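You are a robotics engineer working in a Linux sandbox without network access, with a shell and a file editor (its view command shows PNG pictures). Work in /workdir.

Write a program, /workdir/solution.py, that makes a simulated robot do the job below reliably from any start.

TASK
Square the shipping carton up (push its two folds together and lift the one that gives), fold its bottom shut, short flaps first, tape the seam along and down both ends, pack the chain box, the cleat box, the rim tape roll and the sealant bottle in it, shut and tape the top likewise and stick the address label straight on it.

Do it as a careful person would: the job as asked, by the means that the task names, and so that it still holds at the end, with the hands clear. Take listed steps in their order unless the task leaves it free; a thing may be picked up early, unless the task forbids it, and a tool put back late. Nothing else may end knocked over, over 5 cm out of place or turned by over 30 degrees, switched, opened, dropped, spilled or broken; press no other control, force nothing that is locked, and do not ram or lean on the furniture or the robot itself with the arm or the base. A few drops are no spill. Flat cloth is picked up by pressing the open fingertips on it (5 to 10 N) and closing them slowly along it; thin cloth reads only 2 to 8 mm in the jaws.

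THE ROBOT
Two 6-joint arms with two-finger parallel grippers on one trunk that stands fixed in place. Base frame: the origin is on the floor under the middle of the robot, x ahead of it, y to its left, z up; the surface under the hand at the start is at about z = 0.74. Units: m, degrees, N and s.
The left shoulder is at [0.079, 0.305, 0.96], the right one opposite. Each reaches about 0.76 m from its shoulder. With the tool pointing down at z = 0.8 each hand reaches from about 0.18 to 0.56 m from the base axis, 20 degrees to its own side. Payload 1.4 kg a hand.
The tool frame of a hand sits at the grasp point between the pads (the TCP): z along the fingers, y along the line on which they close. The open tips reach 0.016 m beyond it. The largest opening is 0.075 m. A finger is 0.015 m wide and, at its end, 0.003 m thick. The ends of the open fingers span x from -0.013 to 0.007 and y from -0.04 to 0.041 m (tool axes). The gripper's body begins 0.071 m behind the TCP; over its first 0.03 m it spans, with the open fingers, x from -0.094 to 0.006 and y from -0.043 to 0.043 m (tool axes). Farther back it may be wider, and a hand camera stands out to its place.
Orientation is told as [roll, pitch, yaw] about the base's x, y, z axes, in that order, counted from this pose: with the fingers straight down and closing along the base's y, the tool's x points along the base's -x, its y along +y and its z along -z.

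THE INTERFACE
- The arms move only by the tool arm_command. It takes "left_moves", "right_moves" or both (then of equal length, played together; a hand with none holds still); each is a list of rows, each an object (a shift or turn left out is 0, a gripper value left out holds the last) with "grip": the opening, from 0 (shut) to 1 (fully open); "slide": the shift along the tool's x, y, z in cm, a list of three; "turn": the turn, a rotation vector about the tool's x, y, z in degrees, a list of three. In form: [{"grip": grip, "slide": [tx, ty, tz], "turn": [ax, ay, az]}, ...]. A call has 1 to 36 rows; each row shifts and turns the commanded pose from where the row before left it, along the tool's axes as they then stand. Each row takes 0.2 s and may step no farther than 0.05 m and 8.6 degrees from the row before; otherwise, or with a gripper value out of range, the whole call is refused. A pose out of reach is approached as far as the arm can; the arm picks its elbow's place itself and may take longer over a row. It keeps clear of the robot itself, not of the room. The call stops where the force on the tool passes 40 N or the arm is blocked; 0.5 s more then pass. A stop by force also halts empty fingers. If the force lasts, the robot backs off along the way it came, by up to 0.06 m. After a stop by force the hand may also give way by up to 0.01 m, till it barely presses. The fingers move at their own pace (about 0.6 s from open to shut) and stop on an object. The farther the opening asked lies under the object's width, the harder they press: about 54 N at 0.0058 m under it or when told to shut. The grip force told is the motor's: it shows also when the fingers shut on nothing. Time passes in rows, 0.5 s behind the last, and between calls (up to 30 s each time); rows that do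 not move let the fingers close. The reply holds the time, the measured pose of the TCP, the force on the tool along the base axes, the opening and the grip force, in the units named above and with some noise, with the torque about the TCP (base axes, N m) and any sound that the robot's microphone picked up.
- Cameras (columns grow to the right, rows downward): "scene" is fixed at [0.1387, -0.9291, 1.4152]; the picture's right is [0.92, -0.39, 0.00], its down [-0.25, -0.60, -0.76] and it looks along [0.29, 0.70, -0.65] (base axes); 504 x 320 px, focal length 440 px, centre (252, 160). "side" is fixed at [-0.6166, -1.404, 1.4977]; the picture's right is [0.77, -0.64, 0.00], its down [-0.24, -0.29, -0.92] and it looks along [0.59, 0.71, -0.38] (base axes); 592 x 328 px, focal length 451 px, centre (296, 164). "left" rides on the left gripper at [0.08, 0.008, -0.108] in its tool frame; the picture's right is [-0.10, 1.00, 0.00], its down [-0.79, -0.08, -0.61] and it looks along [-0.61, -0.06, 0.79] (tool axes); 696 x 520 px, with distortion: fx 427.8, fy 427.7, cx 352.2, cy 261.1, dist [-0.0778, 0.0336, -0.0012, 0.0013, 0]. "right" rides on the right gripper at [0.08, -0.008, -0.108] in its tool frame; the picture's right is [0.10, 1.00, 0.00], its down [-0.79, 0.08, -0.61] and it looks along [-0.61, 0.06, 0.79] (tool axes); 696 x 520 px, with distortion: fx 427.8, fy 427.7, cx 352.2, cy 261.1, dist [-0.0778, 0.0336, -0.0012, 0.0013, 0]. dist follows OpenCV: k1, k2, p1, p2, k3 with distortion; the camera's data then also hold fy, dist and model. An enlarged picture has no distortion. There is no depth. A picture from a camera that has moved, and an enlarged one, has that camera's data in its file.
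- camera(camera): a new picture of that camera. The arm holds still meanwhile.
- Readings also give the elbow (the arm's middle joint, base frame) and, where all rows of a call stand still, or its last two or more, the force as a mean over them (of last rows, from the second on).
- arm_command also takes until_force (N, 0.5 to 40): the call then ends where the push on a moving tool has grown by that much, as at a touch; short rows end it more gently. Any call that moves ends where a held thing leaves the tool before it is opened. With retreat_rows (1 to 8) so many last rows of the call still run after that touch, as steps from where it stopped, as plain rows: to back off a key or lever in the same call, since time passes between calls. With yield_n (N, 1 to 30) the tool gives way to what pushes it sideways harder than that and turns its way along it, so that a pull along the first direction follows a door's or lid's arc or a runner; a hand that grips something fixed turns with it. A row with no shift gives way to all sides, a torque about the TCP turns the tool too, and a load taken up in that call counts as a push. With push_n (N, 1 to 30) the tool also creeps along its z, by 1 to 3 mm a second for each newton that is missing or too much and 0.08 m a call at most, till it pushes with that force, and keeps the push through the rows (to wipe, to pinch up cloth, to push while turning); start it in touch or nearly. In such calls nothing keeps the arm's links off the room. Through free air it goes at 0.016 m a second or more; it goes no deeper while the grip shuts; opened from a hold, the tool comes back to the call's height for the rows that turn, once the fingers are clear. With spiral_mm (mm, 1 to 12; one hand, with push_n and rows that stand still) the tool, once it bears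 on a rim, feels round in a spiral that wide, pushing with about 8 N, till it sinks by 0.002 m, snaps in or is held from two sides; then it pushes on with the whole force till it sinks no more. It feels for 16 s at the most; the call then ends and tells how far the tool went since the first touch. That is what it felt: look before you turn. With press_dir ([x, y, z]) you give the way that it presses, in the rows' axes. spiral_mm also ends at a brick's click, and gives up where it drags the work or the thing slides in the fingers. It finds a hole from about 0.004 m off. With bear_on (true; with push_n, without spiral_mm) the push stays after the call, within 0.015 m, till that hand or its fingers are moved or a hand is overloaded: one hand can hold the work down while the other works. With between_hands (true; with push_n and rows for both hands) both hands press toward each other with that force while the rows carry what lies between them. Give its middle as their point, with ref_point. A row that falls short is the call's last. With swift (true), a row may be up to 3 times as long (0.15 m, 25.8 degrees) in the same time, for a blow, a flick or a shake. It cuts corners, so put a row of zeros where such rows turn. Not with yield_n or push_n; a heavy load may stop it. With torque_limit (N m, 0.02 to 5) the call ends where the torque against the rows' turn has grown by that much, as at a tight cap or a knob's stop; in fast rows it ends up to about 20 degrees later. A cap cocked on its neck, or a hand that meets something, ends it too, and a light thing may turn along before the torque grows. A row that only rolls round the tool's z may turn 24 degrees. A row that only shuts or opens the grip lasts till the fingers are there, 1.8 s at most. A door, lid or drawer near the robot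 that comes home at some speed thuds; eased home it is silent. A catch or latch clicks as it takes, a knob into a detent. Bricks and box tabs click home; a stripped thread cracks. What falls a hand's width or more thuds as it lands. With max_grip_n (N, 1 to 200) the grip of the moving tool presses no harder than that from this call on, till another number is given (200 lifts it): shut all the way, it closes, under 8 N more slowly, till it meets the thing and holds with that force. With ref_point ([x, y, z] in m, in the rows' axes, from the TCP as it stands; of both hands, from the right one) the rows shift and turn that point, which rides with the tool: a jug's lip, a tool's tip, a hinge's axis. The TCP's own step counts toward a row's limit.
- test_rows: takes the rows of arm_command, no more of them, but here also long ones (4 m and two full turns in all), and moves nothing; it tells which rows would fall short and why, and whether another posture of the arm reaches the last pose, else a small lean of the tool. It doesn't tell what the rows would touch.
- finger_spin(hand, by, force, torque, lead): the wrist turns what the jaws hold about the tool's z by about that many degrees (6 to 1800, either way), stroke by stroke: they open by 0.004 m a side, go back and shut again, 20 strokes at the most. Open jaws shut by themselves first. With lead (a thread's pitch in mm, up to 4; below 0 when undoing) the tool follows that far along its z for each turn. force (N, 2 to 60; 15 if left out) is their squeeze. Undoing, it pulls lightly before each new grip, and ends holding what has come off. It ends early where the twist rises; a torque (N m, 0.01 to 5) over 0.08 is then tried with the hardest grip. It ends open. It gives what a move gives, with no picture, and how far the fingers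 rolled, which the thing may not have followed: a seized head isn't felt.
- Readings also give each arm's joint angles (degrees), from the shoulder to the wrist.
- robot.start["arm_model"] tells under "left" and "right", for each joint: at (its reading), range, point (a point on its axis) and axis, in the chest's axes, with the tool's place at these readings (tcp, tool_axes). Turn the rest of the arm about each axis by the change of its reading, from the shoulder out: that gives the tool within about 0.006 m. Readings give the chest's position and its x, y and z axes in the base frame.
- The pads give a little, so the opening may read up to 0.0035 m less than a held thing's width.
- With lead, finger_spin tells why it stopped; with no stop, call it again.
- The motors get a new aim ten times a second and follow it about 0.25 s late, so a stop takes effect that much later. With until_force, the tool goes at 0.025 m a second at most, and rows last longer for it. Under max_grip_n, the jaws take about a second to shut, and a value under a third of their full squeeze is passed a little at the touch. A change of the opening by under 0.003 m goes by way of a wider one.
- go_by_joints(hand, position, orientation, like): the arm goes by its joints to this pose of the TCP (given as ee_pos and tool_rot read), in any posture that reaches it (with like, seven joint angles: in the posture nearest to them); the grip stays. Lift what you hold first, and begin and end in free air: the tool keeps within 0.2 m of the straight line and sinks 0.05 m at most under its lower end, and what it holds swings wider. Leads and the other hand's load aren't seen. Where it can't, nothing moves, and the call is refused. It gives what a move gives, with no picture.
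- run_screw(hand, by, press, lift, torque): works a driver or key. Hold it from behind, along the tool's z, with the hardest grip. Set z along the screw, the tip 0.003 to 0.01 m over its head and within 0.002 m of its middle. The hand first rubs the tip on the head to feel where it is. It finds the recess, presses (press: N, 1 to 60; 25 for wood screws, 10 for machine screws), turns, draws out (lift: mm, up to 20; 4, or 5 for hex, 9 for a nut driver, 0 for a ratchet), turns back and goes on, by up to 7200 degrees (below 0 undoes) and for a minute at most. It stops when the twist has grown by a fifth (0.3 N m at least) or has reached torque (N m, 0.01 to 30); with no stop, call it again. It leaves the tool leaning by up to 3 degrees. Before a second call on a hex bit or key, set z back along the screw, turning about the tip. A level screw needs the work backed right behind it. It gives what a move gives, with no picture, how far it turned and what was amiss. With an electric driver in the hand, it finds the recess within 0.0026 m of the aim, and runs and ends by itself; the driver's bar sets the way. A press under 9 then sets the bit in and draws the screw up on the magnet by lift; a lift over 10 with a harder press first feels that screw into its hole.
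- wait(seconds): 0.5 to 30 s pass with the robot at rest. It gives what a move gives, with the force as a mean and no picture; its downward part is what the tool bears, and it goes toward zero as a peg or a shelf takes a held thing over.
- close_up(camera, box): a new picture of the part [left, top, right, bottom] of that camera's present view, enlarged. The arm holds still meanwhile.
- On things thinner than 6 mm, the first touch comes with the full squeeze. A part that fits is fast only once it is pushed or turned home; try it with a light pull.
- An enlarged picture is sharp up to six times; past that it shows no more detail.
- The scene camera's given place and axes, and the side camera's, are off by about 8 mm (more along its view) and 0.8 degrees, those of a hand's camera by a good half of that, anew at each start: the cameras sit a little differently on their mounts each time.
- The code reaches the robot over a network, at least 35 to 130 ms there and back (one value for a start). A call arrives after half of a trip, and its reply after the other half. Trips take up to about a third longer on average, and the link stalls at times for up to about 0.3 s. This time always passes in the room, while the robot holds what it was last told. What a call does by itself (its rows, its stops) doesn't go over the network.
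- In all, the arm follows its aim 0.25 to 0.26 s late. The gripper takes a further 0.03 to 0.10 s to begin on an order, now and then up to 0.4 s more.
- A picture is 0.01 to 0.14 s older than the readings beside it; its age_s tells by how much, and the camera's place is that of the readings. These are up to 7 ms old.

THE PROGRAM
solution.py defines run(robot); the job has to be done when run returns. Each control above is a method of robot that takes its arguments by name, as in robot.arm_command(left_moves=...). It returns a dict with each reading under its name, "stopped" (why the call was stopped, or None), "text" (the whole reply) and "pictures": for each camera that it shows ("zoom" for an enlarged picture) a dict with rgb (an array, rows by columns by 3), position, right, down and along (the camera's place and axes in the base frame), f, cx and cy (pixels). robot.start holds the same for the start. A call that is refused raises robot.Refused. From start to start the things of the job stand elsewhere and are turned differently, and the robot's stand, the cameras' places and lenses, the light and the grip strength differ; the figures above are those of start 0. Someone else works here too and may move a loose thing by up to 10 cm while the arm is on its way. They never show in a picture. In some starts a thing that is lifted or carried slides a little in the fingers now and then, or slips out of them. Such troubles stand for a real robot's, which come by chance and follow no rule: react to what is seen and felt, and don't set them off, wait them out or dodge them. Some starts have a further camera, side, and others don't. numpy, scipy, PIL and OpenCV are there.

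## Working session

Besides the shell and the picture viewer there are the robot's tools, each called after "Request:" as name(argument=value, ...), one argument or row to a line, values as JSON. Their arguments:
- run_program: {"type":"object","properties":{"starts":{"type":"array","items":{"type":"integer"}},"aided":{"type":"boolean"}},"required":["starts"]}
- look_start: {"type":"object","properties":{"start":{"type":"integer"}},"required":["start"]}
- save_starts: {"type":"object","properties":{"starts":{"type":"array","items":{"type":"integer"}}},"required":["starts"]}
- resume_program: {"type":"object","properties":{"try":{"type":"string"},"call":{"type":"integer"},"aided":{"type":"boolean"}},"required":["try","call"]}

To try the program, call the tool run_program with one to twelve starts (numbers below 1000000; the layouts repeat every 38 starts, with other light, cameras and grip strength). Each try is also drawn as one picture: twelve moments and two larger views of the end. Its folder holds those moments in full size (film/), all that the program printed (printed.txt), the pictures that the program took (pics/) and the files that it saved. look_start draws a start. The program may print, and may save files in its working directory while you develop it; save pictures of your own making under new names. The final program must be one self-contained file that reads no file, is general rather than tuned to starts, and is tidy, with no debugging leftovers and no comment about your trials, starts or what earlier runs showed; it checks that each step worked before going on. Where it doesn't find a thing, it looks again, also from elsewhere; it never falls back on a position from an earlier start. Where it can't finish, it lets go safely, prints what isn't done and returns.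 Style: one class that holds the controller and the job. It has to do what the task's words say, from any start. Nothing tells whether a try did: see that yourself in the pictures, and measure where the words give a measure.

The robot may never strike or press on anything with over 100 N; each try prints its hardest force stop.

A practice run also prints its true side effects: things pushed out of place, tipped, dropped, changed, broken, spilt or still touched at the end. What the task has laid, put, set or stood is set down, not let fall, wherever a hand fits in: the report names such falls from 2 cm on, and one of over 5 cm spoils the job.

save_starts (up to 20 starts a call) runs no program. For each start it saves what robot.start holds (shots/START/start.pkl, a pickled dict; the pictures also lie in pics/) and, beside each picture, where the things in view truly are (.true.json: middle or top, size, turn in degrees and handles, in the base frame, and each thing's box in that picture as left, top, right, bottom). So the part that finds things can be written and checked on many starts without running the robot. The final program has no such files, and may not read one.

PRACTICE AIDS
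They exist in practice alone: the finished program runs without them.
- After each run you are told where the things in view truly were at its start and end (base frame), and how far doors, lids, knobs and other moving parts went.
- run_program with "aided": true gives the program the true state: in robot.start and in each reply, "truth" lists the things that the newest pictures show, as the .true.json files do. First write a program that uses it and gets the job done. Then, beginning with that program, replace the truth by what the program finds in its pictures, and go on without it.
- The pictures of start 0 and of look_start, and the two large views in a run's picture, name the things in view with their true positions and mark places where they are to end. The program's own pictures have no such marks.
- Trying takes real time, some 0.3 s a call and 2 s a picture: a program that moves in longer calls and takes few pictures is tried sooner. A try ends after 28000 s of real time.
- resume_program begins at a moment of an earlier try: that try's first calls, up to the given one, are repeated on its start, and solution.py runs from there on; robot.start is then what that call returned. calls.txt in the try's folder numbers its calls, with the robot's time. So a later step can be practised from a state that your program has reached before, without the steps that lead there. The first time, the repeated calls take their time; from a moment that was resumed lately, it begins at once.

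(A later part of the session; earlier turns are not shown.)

```bash
cd /workdir && grep -n "    def " job.py | awk -F'def ' '{split($1,a,":"); split($2,b,"("); printf "%s:%s ", a[1], b[1]}'; echo; cat L.sh; ./L.sh 069 16 '' 220 | sed -n '/== 2/,$p' | head -40
```

```text
408:__init__ 427:call 437:read_pose 441:opening 444:joints 448:place 453:pose 456:solve 459:margin 462:work_with 468:levers 475:aim 482:felt 491:between 502:move 522:act 530:recover 544:go 547:shift 551:lag 556:settle 566:grip 569:obstacles 572:body 575:balls 578:other_arm 583:room 588:fit 597:route 599:room 602:clear 609:through 631:travel 648:rest 655:take 672:put 674:above 693:put_back 697:unload 709:camera_place 716:view_of 748:search 775:search_card 787:sight 824:adjust 826:misses 850:look_again 854:refine 861:find_fingers 869:calibrate 881:recalibrate 893:picture 896:overviews 909:peer 935:find 957:look_for 975:shows_inside 990:find_lost 1000:glance 1010:check_unmoved 1017:map_table 1035:clutter_gap 1040:survey 1081:carton 1086:look_at_carton 1098:at_fold 1113:face_fold 1120:fold_leans 1122:worth 1136:best_shift 1148:nudge 1150:way 1167:open_up 1170:tip 1173:push 1180:rise 1230:square 1248:stand_up 1250:way 1277:pinch_ends 1279:pinch 1290:lay_down 1296:centre 1303:hinge 1309:on_flap 1318:fold 1356:ready 1373:turn_over 1383:hold 1389:best_grasp 1407:packing_grasp 1410:any_grasps 1419:set_aside 1448:clear 1450:zones 1467:pack 1489:gun_grasp 1499:working_grasp 1502:bring_gun_home 1510:take_gun 1520:tidy_gun 1529:gun_at 1536:hold_down 1546:brace 1553:lift_off 1557:lay_strip 1560:roll 1610:taped 1632:tape 1645:stick_label 1647:pinch 1650:ways 1690:label_slant 1699:label 1711:back_off 1727:let_go 1738:steps 1747:attempt 1760:run 
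#!/bin/bash
# L.sh run-number [start] [grep pattern] [width]
cd /workdir; for d in runs/$1_start${2:-*}; do echo "## $d"; grep -E "${3:-.}" $d/${F:-log}.txt | cut -c1-${4:-170}; done
== 2 square the carton up [call 115, t 266, real 311, cpu 47]
   [122] found flat carton 4v 0.98/714 u0.2 [481 -193 740] -74  err [0 1 -2] -0.5
   [136] found flat carton 4v 0.99/684 u0.2 [467 -142 740] -75  err [-1 1 -2] -0.0
   [145] check_unmoved flat carton 4v 0.96/417 u0.3 [467 -143 740] -75  err [-1 0 -2] 0.1
   [188] found flat carton 4v 0.89/662 u0.2 [468 -155 740] -72  err [-1 2 -2] -0.7
   [197] check_unmoved flat carton 4v 0.89/433 u0.3 [469 -157 740] -72  err [-1 1 -2] -0.6
   !! TROUBLE ['square:1240', 'open_up:1220', 'rest:653', 'travel:639', 'move:520', 'act:528']
   [211] at |l [445 73 825] e[0 0 0] a0 F[0 0 0] |r [475 -233 861] e[0 0 0] a0 F[0 0 1] w45
        bB=0 lB=0 rB=0 bT=0 lT=-0 rT=1 bW=163 lW=17 rW=17 ([459, -30, 756], -84.0, 8)
Trying to square the carton up: the arms stopped: stopped in row 5 (right hand): the held thing left the tool; the commanded pose is now the measured one
   resync left None
   resync right None
   [230] found flat carton 4v 0.58/490 u0.6 [470 -35 740] -88  err [13 0 -16] -3.9 tilt 8
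   [239] check_unmoved flat carton 4v 0.39/390 u0.8 [466 -35 740] -87  err [9 0 -16] -2.8 tilt 8
   !! TROUBLE ['square:1240', 'open_up:1189', 'check_unmoved:1015']
   [239] at |l [467 79 777] e[2 -1 4] a0 F[0 0 0] |r [477 -257 805] e[-1 -1 1] a0 F[0 1 0] w45
        bB=0 lB=0 rB=0 bT=0 lT=-0 rT=1 bW=163 lW=17 rW=17 ([459, -30, 756], -84.0, 8)
Trying to square the carton up: the flat carton is not where it was
   [255] MISSED flat carton 4v 0.53/540 u0.5 [466 -35 740] -87  err [9 0 -16] -2.9 tilt 8
   [259] MISSED flat carton 6v 0.52/817 u0.5 [463 -34 740] -86  err [7 1 -16] -2.3 tilt 8
   [265] MISSED flat carton 10v 0.49/1345 u0.4 [465 -34 740] -87  err [9 0 -16] -3.0 tilt 8
   [269] MISSED flat carton 12v 0.50/1667 u0.3 [465 -34 739] -87  err [9 1 -17] -2.8 tilt 8
   !! TROUBLE ['square:1233', 'look_for:973']
   [269] at |l [389 63 1106] e[2 -2 -1] a0 F[-1 0 0] w75 |r [263 -268 1028] e[-1 -1 0] a0 F[0 0 0] w75
        bB=0 fB=0 lB=0 rB=0 fT=1 lT=-0 bW=163 lW=17 rW=17 ([459, -30, 756], -84.0, 8)
Trying to square the carton up: the flat carton is not to be found
gave up
finished t 641 real 554 cpu 81 mem 193
```

```bash
cd /workdir && F=trace ./L.sh 069 16 '' 230 | sed -n '/== 2/,$p' | grep -n 'open_up\|bend\|TROUBLE' | head -50
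```

```text
8:   [139] open_up:1188 |l [437 -32 776] e[0 -1 3] a0 F[1 -1 -1] 
9:   [141] open_up:1188 |r [538 -398 780] e[3 0 0] a0 F[0 0 0] w12 r2
11:   [146] open_up:1190 |l [434 -34 741] e[-5 4 -2] a2 F[2 -3 -5] r2
12:   [147] open_up:1195 |r [535 -396 754] e[1 -2 5] a0 F[1 1 -4] w12 r2
13:   [148] open_up:1198 |l [434 -34 742] e[-6 6 0] a2 F[3 -4 -7] |r [535 -396 753] e[3 -11 -1] a1 F[1 2 -2] w12 r2
14:   [149] open_up:1198 |l [433 -35 741] e[-5 0 0] a1 F[1 -2 -4] |r [533 -393 754] e[-1 0 0] a0 F[0 2 -1] w12 r2
15:   [150] open_up:1198 |l [429 -42 741] e[-8 -8 0] a2 F[1 -3 -2] |r [528 -384 755] e[-6 8 0] a3 F[0 4 -2] w12 r2
16:   [151] open_up:1198 |l [433 -41 740] e[-7 -1 -1] a2 F[4 -11 -6] |r [534 -383 755] e[3 -2 0] a1 F[-3 10 -1] w12 r2
17:   [152] open_up:1198 |l [433 -41 740] e[-6 0 -2] a2 F[5 -18 -7] |r [536 -386 757] e[5 -2 2] a1 F[-5 17 0] w11 r2
18:   [153] open_up:1203 |l [433 -41 740] e[-6 -1 -2] a2 F[5 -17 -7] |r [535 -385 766] e[3 -1 -4] a1 F[-6 16 0] w11 r6
19:   [154] open_up:1203 |l [433 -41 740] e[-6 -1 -2] a1 F[5 -16 -7] |r [532 -381 787] e[2 -1 -3] a0 F[-5 16 -1] w11 r14
20:   [155] open_up:1203 |l [433 -42 739] e[-6 -1 -2] a1 F[4 -14 -6] |r [530 -373 812] e[2 -1 -1] a0 F[-4 14 -3] w12 r24
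21:   [156] open_up:1203 |l [433 -42 740] e[-6 -2 -1] a1 F[4 -11 -6] |r [526 -354 842] e[2 4 4] a1 F[-3 11 -4] w12 r38
22:   [157] open_up:1203 |l [433 -43 740] e[-7 -3 -1] a1 F[3 -8 -5] |r [519 -325 868] e[0 13 7] a3 F[-2 7 -4] w12 r54
23:   [158] open_up:1208 |l [433 -44 741] e[-6 -4 -1] a1 F[2 -5 -4] |r [506 -287 889] e[-4 17 5] a4 F[-2 3 -4] w12 r71
24:   [159] open_up:1208 |l [433 -44 741] e[-6 -4 0] a1 F[2 -4 -4] |r [493 -251 897] e[-7 15 0] a4 F[-1 2 -3] w12 r86
25:   [160] open_up:1208 |l [434 -44 741] e[-6 -4 0] a1 F[1 -3 -4] |r [508 -302 882] e[-4 11 3] a3 F[0 2 -2] w12 r65
26:   [161] open_up:1208 |l [436 -43 742] e[-4 -2 0] a1 F[1 0 -3] |r [525 -356 840] e[1 -2 -2] a0 F[0 0 0] w12 r37
27:   [162] open_up:1210 |r [531 -380 871] e[1 1 -5] a1 F[0 -1 1] w12 r31
28:   [164] open_up:1213 |r [513 -311 856] e[2 -1 4] a0 F[1 1 -1] w46 r31
29:   [165] open_up:1215 |l [430 -51 741] e[-9 -10 0] a2 F[1 -2 -1] |r [490 -274 844] e[-19 25 -5] a7 F[0 1 0] w46 r24
30:   [166] open_up:1215 |l [430 -66 748] e[-10 -25 7] a4 F[0 0 1] |r [466 -240 850] e[-39 44 -14] a13 F[0 0 0] w46 r24
31:   [167] open_up:1215 |l [429 -60 744] e[-10 -20 2] a3 F[0 2 1] |r [468 -229 871] e[-29 28 -16] a9 F[0 0 0] w46 r24
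32:   [168] open_up:1215 |l [430 -55 741] e[-10 -15 -1] a3 F[0 2 0] |r [467 -206 884] e[-23 20 -16] a7 F[0 0 0] w46 r24
33:   [169] open_up:1215 |l [430 -54 741] e[-9 -14 -1] a2 F[0 2 0] |r [459 -180 885] e[-22 15 -17] a7 F[0 0 0] w46 r24
34:   [170] open_up:1218 |l [432 -49 741] e[-7 -8 0] a2 F[0 3 0] |r [440 -182 848] e[-36 -7 -49] a11 F[0 0 -1] w46 r24
35:   [171] open_up:1219 |l [429 -6 850] e[-1 -4 -1] a1 F[-1 2 2] r24
36:   [174] open_up:1221 |r [447 -133 835] e[-16 -5 -23] a5 F[1 1 -1] w46 r24
37:   [175] open_up:1223 |r [451 -129 826] e[-10 -6 -17] a4 F[1 1 -1] w46 r22
38:   [176] open_up:1223 |r [453 -130 811] e[-8 -6 -16] a4 F[0 0 -1] w46 r16
39:   [177] open_up:1223 |r [455 -135 796] e[-9 -4 -15] a4 F[0 -1 0] w46 r8
40:   [179] open_up:1227 |r [488 -218 941] e[1 1 -5] a1 F[-1 -1 1] w46 r9
42:   [191] open_up:1188 |l [433 -48 777] e[1 -2 4] a0 F[0 -1 -1] 
43:   [193] open_up:1188 |r [539 -371 804] e[-1 0 0] a0 F[0 0 0] w45 r9
45:   [198] open_up:1190 |l [430 -51 742] e[-5 3 -1] a2 F[1 -2 -4] r9
46:   [199] open_up:1213 |r [535 -356 779] e[1 -2 1] a0 F[1 1 -1] w45 r9
47:   [200] open_up:1215 |l [429 -56 741] e[-6 0 -1] a2 F[4 -9 -5] |r [528 -336 778] e[-3 6 4] a3 F[-2 8 -2] w46 r7
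48:   [201] open_up:1215 |l [429 -54 740] e[-6 1 -2] a2 F[6 -17 -7] |r [528 -333 801] e[-2 6 13] a4 F[-4 16 -5] w46 r18
49:   [202] open_up:1215 |l [431 -55 740] e[-5 1 -2] a2 F[5 -15 -6] |r [525 -325 822] e[-1 7 12] a4 F[-3 14 -6] w46 r28
50:   [203] open_up:1215 |l [431 -56 740] e[-4 0 -2] a1 F[4 -11 -5] |r [519 -307 850] e[-3 10 15] a5 F[-2 11 -7] w45 r40
51:   [204] open_up:1215 |l [431 -56 741] e[-4 0 -1] a1 F[3 -8 -5] |r [514 -287 869] e[-1 10 10] a5 F[-2 8 -6] w47 r51
52:   [205] open_up:1215 |l [432 -57 742] e[-4 -1 -1] a1 F[2 -6 -4] |r [513 -276 890] e[6 -5 8] a3 F[0 8 -6] w47 r52
53:   [206] open_up:1215 |l [432 -57 741] e[-4 -1 -1] a1 F[1 -4 -4] |r [516 -259 909] e[19 -18 15] a6 F[0 9 -7] w47 r55
54:   [207] open_up:1215 |l [432 -57 742] e[-4 -1 0] a1 F[2 -4 -4] |r [522 -239 925] e[36 -29 29] a10 F[1 11 -9] w48 r60
55:   [208] open_up:1218 |l [431 -55 741] e[-4 1 -1] a1 F[1 -1 -4] |r [519 -249 912] e[30 -32 15] a8 F[1 8 -13] w48 r60
56:   [209] open_up:1219 |l [382 24 794] e[-41 42 -59] a15 F[3 -5 5] r38
57:   !! TROUBLE ['square:1240', 'open_up:1220', 'rest:653', 'travel:639', 'move:520', 'act:528']
69:   [233] open_up:1188 |l [467 79 776] e[2 -1 3] a0 F[0 0 0] 
70:   [235] open_up:1188 |r [477 -257 805] e[-1 -1 1] a0 F[0 1 0] w45 r17
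72:   !! TROUBLE ['square:1240', 'open_up:1189', 'check_unmoved:1015']
```

```bash
cd /workdir && sed -n 1078,1392p job.py
```

```text
    # ---- the carton ----

    @property
    def carton(self):
        """The standing carton: the middle of its top, and the bearing of its seam."""
        pose = self.things['carton']
        return np.r_[pose[:2], TABLE + pose[6] + WALL] + heading(pose[3] + 90) * pose[8], pose[3]

    def look_at_carton(self):
        """Finds the carton as it is meant to be by now, or else, in part or wholly, as it was; unless nothing has moved since."""
        if self.seen_at != self.reading['t']:
            meant = self.things['carton']
            changed = np.abs(meant - self.former) > [0.03, 0.03, 0.03, *[15] * 10]
            guesses = [meant] + [self.former] * bool(changed.any())
            if changed[9:].sum() == 2 and not changed[5]:
                guesses += [np.where(np.arange(13) == flap, self.former, meant) for flap in 9 + np.flatnonzero(changed[9:])]
            self.former, self.seen_at = self.look_for('carton', guesses, 36).copy(), self.reading['t']
        return self.things['carton']

    @staticmethod
    def at_fold(hand, flat, lean, angle=2, back=0., up=0., forked=False):
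        """Pose of a hand's leading fingertip at its fold; or on the upper wall, where the fold lies between the open jaws."""
        along = heading(flat[3])
        if hand == 'left':
            at = Z * 0.003 - along * LONG
        else:
            at = Z * (0.004 + GABLE * sin(angle)) + along * (LONG + GABLE * cos(angle))
            lean = lean[0], np.interp(angle, (25, 80), (lean[1], -24))
        axes = tool(flat[3] + 90, *lean, 180 + 20 * SIDE[hand])
        if forked:
            ahead, above = -axes[:, 1] @ along, axes[2, 1]
            slope = max(angle, azimuth([above, ahead]))
            at = at + Z * BOARD - along * FORK * (ahead + above * cos(slope) / sin(slope))
        return np.r_[flat[:2], TABLE] + at - along * back * SIDE[hand] + Z * up, axes

    def face_fold(self, hand, flat, lean, forked=False):
        """Makes the leading corner the working point, and gives the jaws' opening. At the flat carton, the right hand's
        other finger is a prop on the table that holds this corner at the height of the upper layer."""
        opening = 0 if hand == 'left' else FORK if forked else UPPER_LAYER / self.at_fold(hand, flat, lean)[1][2, 1] - 0.006
        self.work_with(hand, CORNER * [1, -SIDE[hand], 1] + Y * opening / 2)
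        return opening

    def fold_leans(self, flat, boxes):
        """How well the hands can push at the folds, and how they lean for it."""
        def worth(hand, lean):
            body = hand_balls(self.face_fold(hand, flat, lean))
            poses = [self.at_fold(hand, flat, lean, angle, 0.008, 0.002 * (hand == 'right'))
                     for angle in ((2,) if hand == 'left' else (flat[6], 80, 145))]
            trail = np.degrees(self.levers(hand, self.solve(hand, *poses[0])[0])[0] @ heading(flat[3]) * 18 / STIFFNESS)
            return (min(self.fit(hand, poses, body, boxes), 8) - 2 * max(np.abs(trail).max() - TRAIL + 1, 0)
                    - abs(lean[0] - 15) / 25 - abs(abs(lean[1]) - 38) / 15)

        best = {}
        for hand, sideways in (('left', (26, 32, 38)), ('right', range(-50, -20, 5))):
            best[hand] = max((worth(hand, lean), lean) for lean in itertools.product(range(0, 46, 5), sideways))
            self.work_with(hand, TIP)
        return min(value for value, _ in best.values()), {hand: lean for hand, (_, lean) in best.items()}

    def best_shift(self, flat):
        """How far the flat carton is to be slid to the right so that the hands and the opening walls have room."""
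        boxes, best = self.obstacles('flat carton', *GOODS), (-np.inf, 0)
        wall = block(np.linspace(0.03, GABLE, 9), np.linspace(-0.125, 0.125, 13), [0])
        swept = np.vstack([wall @ [unit(Z - X), Y, Z] - X * LONG, wall + X * LONG + Z * 0.01]) @ axes_of(flat).T
        for by in (0, -0.03, 0.03, -0.06, 0.06, -0.09, 0.09):
            shifted = flat + np.r_[heading(flat[3]) * by, np.zeros(4)]
            room = 1000 * box_gaps(np.insert(shifted[:3] + swept, 3, 0, axis=1), boxes).min()
            if min(room, 4) - 30 * abs(by) > best[0]:
                best = max(best, (min(room, 4, self.fold_leans(shifted, boxes)[0]) - 30 * abs(by), by))
        return best[1]

    def nudge(self, flat, by):
        """Slides the flat carton to the right, or to the left, with one fingertip."""
        def way(aside, sideways, lean):
            start = flat[:3] + axes_of(flat) @ [-LONG - 0.003 if by > 0 else LONG + GABLE + 0.003, aside, 0.003]
            return [(start + along * shift + Z * up, tool(flat[3] + 90, lean, -sideways * SIDE[hand], 180))
                    for shift, up in ((-ahead, 0.03), (-ahead, 0), (by, 0), (by - ahead, 0.03))]

        hand, along, ahead, boxes = HANDS[by < 0], heading(flat[3]), math.copysign(0.006, by), self.obstacles('flat carton')
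        self.rest(HANDS[hand == 'left'])
        self.work_with(hand, CORNER * [1, 0, 1])
        poses = max(itertools.starmap(way, itertools.product((0, -0.02, -0.04), (0, 10, 20), (15, 5, 25, 35, 45))),
                    key=lambda poses: min(self.fit(hand, poses, hand_balls(0), boxes), 5))
        self.travel(hand, *poses[0], grip=0)
        self.go(hand, *poses[1], step=0.008)
        self.settle(hand)
        self.move({hand: [(*pose, self.goal[hand][2]) for pose in poses[2:]]}, step=0.008)
        self.work_with(hand, TIP)
        self.things['flat carton'] = flat + np.r_[along * by, np.zeros(4)]

    def open_up(self, flat):
        """Pushes the folds together till the right one rises, takes that one between the jaws, and leads it on so far that the
        walls spring back square."""
        def tip(hand, angle=2, force=NONE, back=0., up=0.):
            return *self.at_fold(hand, flat, leans[hand], angle, back + backs[hand], up + ups[hand], forked and hand == 'right'), force

        def push(angle, share=1., step=0.008, down=0.):
            way = unit(along * (2 * LONG + GABLE * cos(angle)) + Z * GABLE * sin(angle))
            force = share * (blend(PUSHES, angle)[0] + min(self.failures, 2) * (angle < 20))
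            self.move({'left': [tip('left', angle, along * force * (way @ along) - Z * (3 + force / 5))],
                       'right': [tip('right', angle, -Z * down - way * force)]}, step=step)
            return np.linalg.norm(self.pose('right')[0] - self.pose('left')[0])

        def rise(hand):
            return self.pose(hand)[0][2] - self.goal[hand][0][2]

        along, first, forked = heading(flat[3]), flat[6], flat[6] > 7
        leans, backs, ups = self.fold_leans(flat, self.obstacles('flat carton'))[1], dict.fromkeys(HANDS, 0.), dict.fromkeys(HANDS, 0.)
        self.rest('right')
        for hand in HANDS:
            opening = self.face_fold(hand, flat, leans[hand], forked) + (hand == 'right') * (0, 0, 0.002, -0.002)[self.failures % 4]
            self.travel(hand, *tip(hand, first, NONE, 0.03 if opening > 0.04 else 0.01, 0.03)[:2], grip=opening / SPAN)
        self.check_unmoved('flat carton')
        self.move({'left': [tip('left', 2, NONE, 0.002, 0.008), tip('left', 2, -Z * 3, 0.002)]}, step=0.005)
        if rise('left') > 0.008:
            raise Trouble('the left hand does not get down to its fold')
        ups['left'] = rise('left')
        if not forked:
            self.move({'right': [tip('right', 2, NONE, 0.007, 0.008), tip('right', 2, -Z * 2.5, 0.007)]}, step=0.004)
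            ups['right'], backs['right'] = rise('right'), -0.004
            for share, down in ((0, 1.5), (0.1, 1.5), (0.3, 1.5), (0.6, 0), (1, 0)):
                shut = push(2, share, 0.002, down)
                for hand in HANDS:
                    backs[hand] -= 0.001 + np.clip((self.pose(hand)[0] - self.goal[hand][0]) @ along * SIDE[hand], -0.01, 0.01)
                if shut < 0.34:
                    raise Trouble('a fingertip has slipped over its fold')
            if not 0.015 < shut - [push(angle) for angle in (8, 16, 25, 36, 48)][-1] < 0.055:
                push(25, 0.5)
                push(2, 0.4)
                raise Trouble('the carton does not open')
            for angle, share in ((64, 1), (80, 1), (60, 0.5), (38, 0)):
                push(angle, share)
            first = self.things['flat carton'][6] = 40
            self.move({'right': [tip('right', first, NONE, 0.03, up) for up in (-0.005, 0.03)]}, step=0.012)
            forked = True
            self.grip('right', self.face_fold('right', flat, leans['right'], forked) / SPAN)
        self.move({'right': [tip('right', first, NONE, back, up) for back, up in ((0.03, 0.03), (0.012, 0.004))]}, step=0.008)
        for angle in (first, *(angle for angle in PUSHES if angle > first + 4)):
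            push(angle, 0.5 if angle == first else 1)
        self.things['flat carton'] = np.r_[flat[:6], 87]
        angle += np.clip(np.degrees((self.goal['right'][0] - self.pose('right')[0]) @ along / GABLE), -5, 12)
        self.move({'left': [tip('left', 2, -Z * 2)], 'right': [tip('right', angle + 2, -along * 1.5 - Z * 9)]}, step=0.008)
        self.move({'left': [tip('left', 2, NONE, 0.002, 0.003), tip('left', 2, NONE, 0.012, 0.03), tip('left', 2, NONE, 0.04, 0.11)]}, step=0.015)
        self.rest('left')
        self.move({'right': [tip('right', angle, -along - Z * force) for angle, force in ((112, 7), (122, 5), (135, 4))]}, step=0.006)
        for angle in (143, 150, 157):
            self.go('right', *tip('right', angle, -Z * 3), step=0.006)
            if rise('right') > 0.006:
                break
        self.call('wait', seconds=4)
        self.move({'right': [tip('right', 130, -Z * 1.2), tip('right', 100, -Z * 0.8), tip('right', 86), tip('right', 86, NONE, 0.005, 0.045)]}, step=0.006)
        self.work_with('right', TIP)

    def square(self):
        for _ in range(5):
            known = self.things['flat carton']
            flat = self.look_for('flat carton', [np.r_[known[:6], angle] for angle in sorted((2, 12, 25, 45, 65, 87), key=lambda a: abs(a - known[6]))], 30)
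            if flat[6] > 81:
                break
            by = self.best_shift(flat) if flat[6] <= 7 else 0
            if by:
                self.nudge(flat, by)
            else:
                self.open_up(flat)
        else:
            raise Trouble('the carton does not stay square')
        del self.things['flat carton']
        self.things['carton'] = np.r_[flat[:3] + axes_of(flat) @ [SHORT * cos(flat[6]), WALL / 2 + FLAP, SHORT + BOARD / 2],
                                      flat[3] + 180, 0, -90, FLAP, 90 - flat[6], np.zeros(5)]
        self.former = self.things['carton'].copy()

    def stand_up(self, lying):
        """Pinches the upper flap of the lying carton and stands the carton on the spot."""
        def way(side, first):
            poses = []
            for a, b, lift, tilt, pitch in STANDING_UP:
                along = heading(bearing + (SEAM - 90 - bearing) * b)
                axes = frame(along * cos(max(pitch, first)) - Z * sin(max(pitch, first)), cross(along, Z) * side)
                at = (start + (end - start) * a + along * (width * sin(tilt) - length * cos(tilt))
                      + Z * (lift + length * sin(tilt) + width * cos(tilt)))
                poses.append((at - (axes[:, 2] if tilt else along) * 0.048, axes))
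            return [(poses[0][0] - poses[0][1][:, 2] * 0.06, poses[0][1]), *poses]

        if abs(lying[7]) > 20:
            raise Trouble('the carton is not square')
        width, length, bearing = 2 * SHORT, lying[6] + WALL, wrap(lying[3] - 90)
        start, end = np.r_[lying[:2], TABLE + 0.001] - heading(lying[3]) * SHORT * sin(lying[7]), SPOT - heading(SEAM - 90) * SHORT
        self.rest('left')
        self.work_with('right', NONE)
        poses = max((way(side, first) for first in (30, 35, 40, 45) for side in (1, -1)), key=lambda w: min(self.margin('right', w), 8))
        self.travel('right', *poses[0], grip=0.8)
        self.check_unmoved('carton')
        self.go('right', *poses[1], step=0.012)
        self.grip('right', 0)
        self.things['carton'] = np.r_[SPOT, SEAM, 0, 0, lying[6:]]
        self.move({'right': poses[2:]}, step=0.015, swing=4)
        self.grip('right', 0.45)
        self.shift('right', -self.goal['right'][1][:, 2] * 0.055)
        self.work_with('right', TIP)

    def pinch_ends(self, stages):
        """Leads two fingertips on the carton's ends through stages (see pinch)."""
        def pinch(hand, middle, seam, across, height, force, away=0.):
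            out = heading(seam) * SIDE[hand]
            return (np.r_[middle[:2], TABLE + height] + heading(seam - 90) * across + out * (LONG + 0.004 + away),
                    tool(seam, *PIVOT_LEANS[hand]), -out * force)

        self.rest('right')
        for hand in HANDS:
            self.travel(hand, *pinch(hand, *stages[0], 0.025)[:2], grip=0)
        self.check_unmoved('carton')
        self.move({hand: [pinch(hand, *stage) for stage in stages] for hand in HANDS}, step=0.007)

    def lay_down(self):
        """Takes the carton between two fingertips, off its middle, so that it swings onto its side as it is lifted."""
        top, seam = self.carton
        self.pinch_ends([(top, seam, *stage) for stage in LAYING_DOWN])
        self.things['carton'] = np.r_[(top + heading(seam - 90) * 0.093)[:2], TABLE + SHORT + BOARD / 2, seam, 0, -90, np.zeros(7)]

    def centre(self):
        """Takes the standing carton between two fingertips and sets it on its spot."""
        (top, seam), height = self.carton, self.things['carton'][6] + 0.075
        self.pinch_ends([*((top, seam, 0, height + up, force) for up, force in ((0, 0), (0, 6), (0.015, 6))),
                         *((SPOT, SEAM, 0, height + up, *rest) for up, *rest in ((0.015, 6), (0, 6), (0, 0), (0.01, 0, 0.03)))])
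        self.things['carton'] = np.r_[SPOT, SEAM, self.things['carton'][4:]]

    def hinge(self, hand, long):
        """Middle of the hinge of this hand's long or short flap, and the way outwards there."""
        top, seam = self.carton
        out = heading(seam - 90 * long) * SIDE[hand]
        return top - Z * 0.004 * (not long) + out * (SHORT if long else LONG), out

    def on_flap(self, hand, long, angle, force=0., away=0., radius=0.057):
        """Pose and force of a fingertip on the outside of this hand's long or short flap."""
        seam = self.carton[1]
        hinge, out = self.hinge(hand, long)
        along, normal = Z * cos(angle) - out * sin(angle), out * cos(angle) + Z * sin(angle)
        aside = heading(seam - 90) * 0.005 * (not long)
        axes = tool(seam, *blend((LONG_LEANS if long else SHORT_LEANS)[hand], angle))
        return hinge + aside + along * radius + normal * (BOARD / 2 + proud(axes, normal) + away), axes, -normal * force

    def fold(self, long, hands, last):
        """Folds flaps step by step, pushing as hard as they need. A hand without a flap backs the wall across from it."""
        flaps, backers = [9 + FLAPS.index((hand, long)) for hand in hands], set(HANDS) - set(hands)
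        first, extra = min(self.things['carton'][flaps]), dict.fromkeys(hands, 0)
        self.rest('right')
        for hand in HANDS:
            angle, radius = (0, -0.012) if hand in backers else (first, 0.057)
            self.travel(hand, *self.on_flap(hand, long, angle, 0, 0.017, radius)[:2], grip=0)
        self.check_unmoved('carton')
        for angle in (first, *(angle for angle in (0, 10, 20, 29, *np.linspace(40, last, last // 14)) if angle > first + 5)):
            usual = (6.5 if long else 4.7) * min((angle - first) / 22, 1)
            for _ in range(6):
                ways = {hand: [self.on_flap(hand, long, angle, usual + extra[hand])] for hand in hands}
                for backer in backers:
                    out = self.hinge(backer, long)[1]
                    ways[backer] = [self.on_flap(backer, long, 0, max(ways[hands[0]][0][2] @ out, 0), radius=-0.012)]
                self.move(ways, step=0.008)
                lags = []
                for hand in hands:
                    lag, missing = self.lag(hand, self.on_flap(hand, long, angle, 1)[2])
                    extra[hand] = np.clip(extra[hand] + missing, -min(usual, 2), 7 * (angle > first))
                    lags.append(lag)
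                if max(lags) < 0.005 + 0.005 * (angle > (75 if long else 125)) or angle == first:
                    break
            else:
                if angle > last - 15:
                    break
                if long and angle < 30:
                    self.things['carton'][9:11] = 75
                raise Trouble('a flap does not give')
            self.things['carton'][flaps] = max(first, 0.55 * angle)
        self.call('wait', seconds=9)
        rest = self.things['carton'][flaps] = 0.6 * last
        self.move({hand: [*(self.on_flap(hand, long, rest + (last - rest) * a, usual * a) for a in (0.75, 0.5, 0.25, 0)),
                          self.on_flap(hand, long, rest - 8, away=0.01)] for hand in hands}, step=0.012)
        for backer in backers:
            self.go(backer, *self.on_flap(backer, long, 0, away=0.025, radius=0)[:2])

    def ready(self, folded=0):
        """Sees to it that the carton stands on its spot with so many of its upper flaps folded, and gives its pose."""
        for turn_number in range(9):
            pose = self.look_at_carton()
            short, long = pose[9:11], pose[11:]
            if pose[5]:
                self.stand_up(pose)
            elif turn_number < 3 and (np.linalg.norm(pose[:2] - SPOT[:2]) > 0.04 or abs(wrap(pose[3] - SEAM)) > 10):
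                self.centre()
            elif folded > 0 and min(short) < 80 and max(long) < 30:
                self.fold(False, HANDS if np.ptp(short) < 15 else [HANDS[short.argmin()]], 153)
            elif folded > 2 and min(long) < 40:
                self.fold(True, [HANDS[int(long[0] >= 40)]], 86)
            else:
                return pose
        raise Trouble('the carton does not stay as it is left')

    def turn_over(self):
        for _ in range(3):
            if not self.ready()[6]:
                return
            self.lay_down()
        raise Trouble('the carton does not turn over')

    # ---- the goods ----

    @staticmethod
    def hold(name, pose, yaw, lean, sideways, offset=0., rise=0.):
        """Pose of the fingertips that hold one of the goods from above, by offset beyond its middle and by rise higher than usual."""
        height = 2 * extents(name, pose)[2]
        depth = min(GOODS[name][0][2], height - 0.01) + 0.01 * (abs(sin(sideways)) - max(sin(lean), 0)) - rise
        return np.r_[pose[:2], TABLE + height - depth] + heading(yaw) * offset, tool(yaw, lean, sideways, 0)

    def best_grasp(self, hand, name, pose, style, boxes, width=None):
        """The best way for a hand to hold one of the goods in this style."""
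        options, width = [], width or 2 * extents(name, pose)[1]
        yaws = [pose[3] + 180 * (style[0] > 0)] if pose[4] else range(0, 360, 15) if name in ROUND else [pose[3], pose[3] + 180]
```

```bash
cd /workdir && sed -n 404,708p job.py
```

```text
class Packer:
    """The controller of both arms and the steps of the job."""

    def __init__(self, robot):
        self.robot = robot
        self.reading = robot.start
        self.errors = {camera: np.zeros(15) for camera in robot.start['pictures']}
        self.mount = dict.fromkeys(HANDS, NONE)
        self.point = {hand: TIP for hand in HANDS}
        self.load = {hand: (0, NONE) for hand in HANDS}
        self.cargo = {hand: np.zeros((0, 4)) for hand in HANDS}
        self.things, self.held, self.lenses = {}, {}, {}
        self.fixtures = [TABLE_TOP]
        self.front = self.bare = self.gun_home = self.former = self.seen_at = None
        self.adrift, self.lost, self.undone = set(), set(), []
        self.heard, self.failures, self.strips = '', 0, 0
        self.random = np.random.default_rng(0)
        self.sent = {hand: self.read_pose(hand) for hand in HANDS}
        self.goal = {hand: (*self.pose(hand), NONE) for hand in HANDS}

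    # ---- arms ----

    def call(self, control, **arguments):
        try:
            reply = getattr(self.robot, control)(**arguments)
        except self.robot.Refused as refusal:
            raise Trouble(f'the robot refused a move: {refusal}') from refusal
        self.heard += ''.join(line for line in reply.get('text', '').splitlines() if 'heard' in line)
        if 'left_ee_pos' in reply:
            self.reading = reply
        return reply

    def read_pose(self, hand):
        turned = Rotation.from_euler('xyz', self.reading[hand + '_tool_rot'], degrees=True)
        return np.array(self.reading[hand + '_ee_pos']), turned.as_matrix() @ DOWN

    def opening(self, hand):
        return self.reading[hand + '_grip_width']

    def joints(self, hand):
        q = inverse(hand, *self.read_pose(hand))[0]
        return q + self.errors[hand][:6] - FLEX * wrap(inverse(hand, *self.sent[hand])[0] - q)

    def place(self, hand, q):
        """Working point and tool axes at these joint angles."""
        _, _, tcp, axes = forward(hand, q)
        return tcp + self.errors[hand][12:] / 1000 + axes @ self.point[hand], axes

    def pose(self, hand):
        return self.place(hand, self.joints(hand))

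    def solve(self, hand, point, axes):
        return inverse(hand, point - axes @ self.point[hand] - self.errors[hand][12:] / 1000, axes)

    def margin(self, hand, poses):
        return min(self.solve(hand, *pose[:2])[1] for pose in poses)

    def work_with(self, hand, point):
        """Makes another point, given in tool axes, the one that poses refer to."""
        at, axes, force = self.goal[hand]
        self.goal[hand] = (at + axes @ (point - self.point[hand]), axes, force)
        self.point[hand] = point

    def levers(self, hand, q):
        """Joint torques per newton at the working point, and those that bear the load."""
        points, joint_axes, tcp, axes = forward(hand, q)
        weight, centre = self.load[hand]
        return (np.cross(joint_axes, tcp + axes @ self.point[hand] - points),
                np.cross(joint_axes, tcp + axes @ centre - points)[:, 2] * weight)

    def aim(self, hand, point, axes, force):
        """The pose to command so that the soft joints hold the hand here, pressing with force."""
        q, _ = self.solve(hand, point, axes)
        levers, bearing = self.levers(hand, q)
        q = q - self.errors[hand][:6] + np.clip(np.degrees((levers @ force + bearing) / STIFFNESS), -TRAIL, TRAIL)
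        return forward(hand, np.clip(q, LOW + 1, HIGH - 1))[2:]

    def felt(self, hand):
        """The force with which the hand presses, from how far its joints trail the command."""
        q = self.joints(hand)
        levers, bearing = self.levers(hand, q)
        trail = inverse(hand, *self.sent[hand])[0] + self.errors[hand][:6] - q
        trust = 1 / np.array([0.4, 0.6, 0.6, 0.12, 0.08, 0.05])
        return np.linalg.lstsq(levers * trust[:, None], (np.radians(trail) * STIFFNESS - bearing) * trust, rcond=None)[0]

    @staticmethod
    def between(starts, ends, step, swing):
        """Cuts the ways of the hands from one pose and force to the next into equally many pieces."""
        turns = {hand: turn_between(starts[hand][1], ends[hand][1]) for hand in ends}
        count = max(max(np.linalg.norm(ends[hand][0] - starts[hand][0]) / step, np.linalg.norm(turns[hand]) / swing,
                        np.linalg.norm(ends[hand][2] - starts[hand][2]) / 3) for hand in ends)
        count = max(int(np.ceil(count - 1e-6)), 1)
        return [{hand: (starts[hand][0] * (1 - a) + ends[hand][0] * a,
                        starts[hand][1] @ spin(turns[hand] * a),
                        starts[hand][2] * (1 - a) + ends[hand][2] * a) for hand in ends}
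                for a in np.arange(1, count + 1) / count]

    def move(self, ways, step=0.03, swing=7, grip=None):
        """Plays lists of (point, axes, force) for one or both hands."""
        rows = {hand: [] for hand in ways}
        for stage in zip(*ways.values()):
            ends = {hand: (np.asarray(s[0], float), s[1], np.asarray(s[2], float) if len(s) > 2 else NONE)
                    for hand, s in zip(ways, stage)}
            for piece in self.between(self.goal, ends, step, swing):
                self.goal.update(piece)
                aims = {hand: (*self.aim(hand, *piece[hand]), NONE) for hand in ways}
                for row in self.between({hand: (*self.sent[hand], NONE) for hand in ways}, aims, min(1.3 * step, 0.049), 8.5):
                    for hand, (tcp, axes, _) in row.items():
                        before, before_axes = self.sent[hand]
                        rows[hand].append({'slide': (before_axes.T @ (tcp - before) * 100).tolist(),
                                           'turn': turn_between(before_axes, axes).tolist()})
                        self.sent[hand] = tcp, axes
        for hand, opening in (grip or {}).items():
            rows[hand][0]['grip'] = opening
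        for first in range(0, max(map(len, rows.values())), 36):
            self.act('arm_command', **{hand + '_moves': rows[hand][first:first + 36] for hand in ways})

    def act(self, control, **arguments):
        """Runs a control that moves the arms, and makes sure that it got through."""
        reply = self.call(control, **arguments)
        why = reply['stopped'] or 'out of reach' * ('out of reach' in reply['text'])
        if why or any(self.opening(hand) < 0.005 for hand in self.held):
            self.recover(why)
            raise Trouble(f'the arms stopped: {why or "the jaws are empty"}')

    def recover(self, why):
        """After a stop, works out from the motors' effort where the hands are now commanded to be."""
        self.call('wait', seconds=1)
        self.adrift = set(HANDS)
        for hand in HANDS:
            q = inverse(hand, *self.read_pose(hand))[0]
            points, joint_axes, tcp, _ = forward(hand, q)
            effort = (np.cross(joint_axes, tcp - points) @ self.reading[hand + '_wrist_force']
                      + joint_axes @ self.reading[hand + '_ft_torque'])
            self.sent[hand] = forward(hand, q - np.degrees(effort / STIFFNESS) / (1 + FLEX))[2:]
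            if f'({hand} hand): the held thing left' in why or hand in self.held and self.opening(hand) < 0.005:
                self.unload(hand)
            self.goal[hand] = (*self.pose(hand), self.felt(hand))

    def go(self, hand, point, axes=None, force=NONE, **options):
        self.move({hand: [(point, self.goal[hand][1] if axes is None else axes, force)]}, **options)

    def shift(self, hand, by, **options):
        point, axes, force = self.goal[hand]
        self.go(hand, point + by, axes, force, **options)

    def lag(self, hand, way):
        """How far the hand lags behind its goal along this way, and the force that would make up for it."""
        lag = (self.goal[hand][0] - self.pose(hand)[0]) @ way
        return lag, lag / np.sum((self.levers(hand, self.joints(hand))[0] @ way) ** 2 / STIFFNESS)

    def settle(self, hand, within=0.002):
        """Makes up for sag and friction till the hand is where it is meant to be."""
        for _ in range(3):
            point, axes, force = self.goal[hand]
            miss = point - self.pose(hand)[0]
            if not within < np.linalg.norm(miss) < 0.03:
                break
            levers = self.levers(hand, self.joints(hand))[0]
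            self.go(hand, point, axes, force + np.linalg.solve(levers.T @ (levers / STIFFNESS[:, None]), miss))

    def grip(self, hand, opening, force=200):
        self.act('arm_command', **{hand + '_moves': [{'grip': min(opening, 1)}]}, max_grip_n=force)

    def obstacles(self, *but):
        return stack(self.fixtures + TRUNK + [box for name, pose in self.things.items() if name not in but for box in bounds(name, pose)])

    def body(self, hand, opening=None):
        return np.vstack([hand_balls(self.opening(hand) if opening is None else opening), self.cargo[hand]])

    def balls(self, hand, q, body):
        return arm_balls(hand, q, body) + [*self.errors[hand][12:] / 1000, 0]

    def other_arm(self, hand):
        other = HANDS[hand == 'left']
        q = self.solve(other, *self.goal[other][:2])[0]
        return np.vstack([self.balls(other, q, self.body(other)), pillar(other, q)])

    def room(self, hand, q, body, boxes, other):
        """How far the arm keeps from the boxes, from the other arm and from itself."""
        balls = self.balls(hand, q, body)
        return min(box_gaps(balls, boxes).min(), ball_gap(balls, other), ball_gap(balls[:len(body) + 3], pillar(hand, q)))

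    def fit(self, hand, poses, body, boxes):
        """How well the hand fits at these poses, its very tips on the table if need be: millimetres of room or degrees of reach."""
        solved = [self.solve(hand, *pose[:2]) for pose in poses]
        margin = min(margin for _, margin in solved) - 4
        if margin < 0:
            return margin - 50
        lift = np.outer(np.r_[body[:, 3] < 0.003, np.zeros(len(ARM_BALLS))], [0, 0, 0.01, 0])
        return min(margin, *(box_gaps(self.balls(hand, q, body) + lift, boxes).min() * 1000 for q, _ in solved))

    def route(self, hand, end):
        """Joint angles along a way from the hand's goal to the joint angles end that keeps clear of everything."""
        def room(q):
            return self.room(hand, q, body, boxes, other), forward(hand, q)[2]

        def clear(way, wanted):
            for q in way[self.random.permutation(len(way))]:
                gap, at = room(q)
                if gap < min(wanted, *(g - 0.002 + 0.25 * np.linalg.norm(at - p) for g, p in ends)):
                    return False
            return True

        def through(knots):
            return np.vstack([np.linspace(a, b, 2 + int(np.abs((b - a) * SWAY).max() / 1.5))[1:] for a, b in zip(knots, knots[1:])])

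        body, boxes, other = self.body(hand), self.obstacles(), self.other_arm(hand)
        start = self.solve(hand, *self.goal[hand][:2])[0]
        ends = [room(start), room(end)]
        for wanted in (0.03, 0.015, 0.005):
            best, shortest = None, np.inf
            for attempt in range(1500):
                stops = [[], [0.5], [0.1, 0.9], [0.05, 0.5, 0.95]][attempt and 1 + attempt % 3]
                spread = min(0.03 * attempt + 2, 25) / SWAY
                knots = [start, *(np.clip(start + (end - start) * a + self.random.normal(0, spread * min(a, 1 - a) ** 0.5),
                                          LOW + [8, 8, 30, 8, 12, 8], HIGH - [8, 8, 8, 8, 12, 8]) for a in stops), end]
                length = np.linalg.norm(np.diff(knots, axis=0) * SWAY, axis=1).sum()
                if length < shortest and clear(through(knots), wanted):
                    best, shortest, found = through(knots), length, attempt
                if best is not None and (found == 0 or attempt > found + 150):
                    break
            if best is not None:
                return best
        raise Trouble(f'the {hand} arm finds no clear way')

    def travel(self, hand, point, axes, grip=None):
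        """Goes through free air to this pose; the jaws close before the way, or open after it."""
        end, margin = self.solve(hand, np.asarray(point, float), axes)
        if margin < -3:
            raise Trouble(f'the {hand} arm cannot reach far enough')
        wider = 0 if grip is None else grip * SPAN - self.opening(hand)
        if wider < -0.002:
            self.grip(hand, grip)
        self.move({hand: [self.place(hand, q) for q in self.route(hand, end)[::-2][::-1]]}, step=0.045, swing=8)
        if hand in self.adrift or np.linalg.norm(self.pose(hand)[0] - point) > 0.02:
            tcp, axes = self.sent[hand]
            self.act('go_by_joints', hand=hand, position=tcp.tolist(),
                     orientation=Rotation.from_matrix(axes @ DOWN).as_euler('xyz', degrees=True).tolist())
            self.adrift.discard(hand)
        if wider > 0.002:
            self.grip(hand, grip)

    def rest(self, hand):
        """Takes the hand off to its side, out of the other's way and out of the cameras' sight."""
        self.work_with(hand, TIP)
        point = np.array([0.05, 0.58 * SIDE[hand], 0.98])
        if hand in self.adrift or np.linalg.norm(self.goal[hand][0] - point) > 0.01:
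            self.travel(hand, point, tool(90 * SIDE[hand], 0, 0, 180))

    def take(self, grasp):
        """Takes a thing with this grasp and lifts it."""
        hand = grasp.hand
        self.rest(HANDS[hand == 'left'])
        self.work_with(hand, TIP)
        self.travel(hand, grasp.pose[0] - grasp.way, grasp.pose[1], grip=grasp.opening / SPAN)
        point, axes = grasp.pose = self.glance(grasp.name, hand)(*grasp.pose)
        self.go(hand, point - grasp.way * 0.42, axes, step=0.012)
        self.settle(hand)
        self.shift(hand, grasp.way * 0.42, step=0.008)
        self.grip(hand, 0, grasp.squeeze)
        if abs(self.opening(hand) - grasp.width + 0.001) > 0.008:
            raise Trouble(f'the {grasp.name} is not in the jaws as it should be')
        grasp.lying, self.held[hand] = self.things.pop(grasp.name), grasp
        self.load[hand], self.cargo[hand] = grasp.load, grasp.cargo
        self.go(hand, point + Z * 0.07, step=0.015)

    def put(self, hand, point, axes, over=0.06, leeway=0.035):
        """Sets down what the hand holds, coming in from over this pose, and draws back."""
        def above(up):
            """The pose this far above, leaning outwards by what the wrist cannot bend."""
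            q = self.solve(hand, point + Z * up, axes)[0]
            return point + Z * up, turn(forward(hand, q)[1][3], -0.6 * max(q[3] - HIGH[3] + 7, 0)) @ axes

        grasp = self.held[hand]
        self.work_with(hand, TIP)
        self.travel(hand, *above(over))
        self.settle(hand)
        for up in np.linspace(over, 0.015, int(over / 0.04) + 1)[1:]:
            self.go(hand, *above(up), self.goal[hand][2], step=0.012)
            if np.linalg.norm(self.pose(hand)[0] - self.goal[hand][0]) > leeway:
                raise Trouble(f'something is in the way of the {grasp.name}')
        self.settle(hand)
        self.shift(hand, -Z * 0.015, step=0.006)
        self.unload(hand)
        self.move({hand: [self.goal[hand]]}, step=0.01, grip={hand: (self.opening(hand) + grasp.play) / SPAN})
        self.move({hand: [above(over * 0.6), above(over)] if grasp.name in GOODS else [(point - axes[:, 2] * 0.08, axes)]}, step=0.012)

    def put_back(self, hand):
        grasp = self.held[hand]
        self.put(hand, *(grasp.home or grasp.pose))

    def unload(self, hand):
        """Notes that the hand holds nothing any more, and that what it held is somewhere below."""
        if hand in self.held:
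            grasp, (point, axes) = self.held.pop(hand), self.pose(hand)
            middle = point + axes @ (grasp.load[1] - self.point[hand])
            turned = azimuth(axes[:, 1]) - azimuth(grasp.pose[1][:, 1])
            self.things[grasp.name] = np.r_[middle[:2], grasp.lying[2], grasp.lying[3] + turned, grasp.lying[4:]]
            self.lost.add(grasp.name)
        self.load[hand], self.cargo[hand] = (0, NONE), np.zeros((0, 4))

    # ---- seeing ----
```

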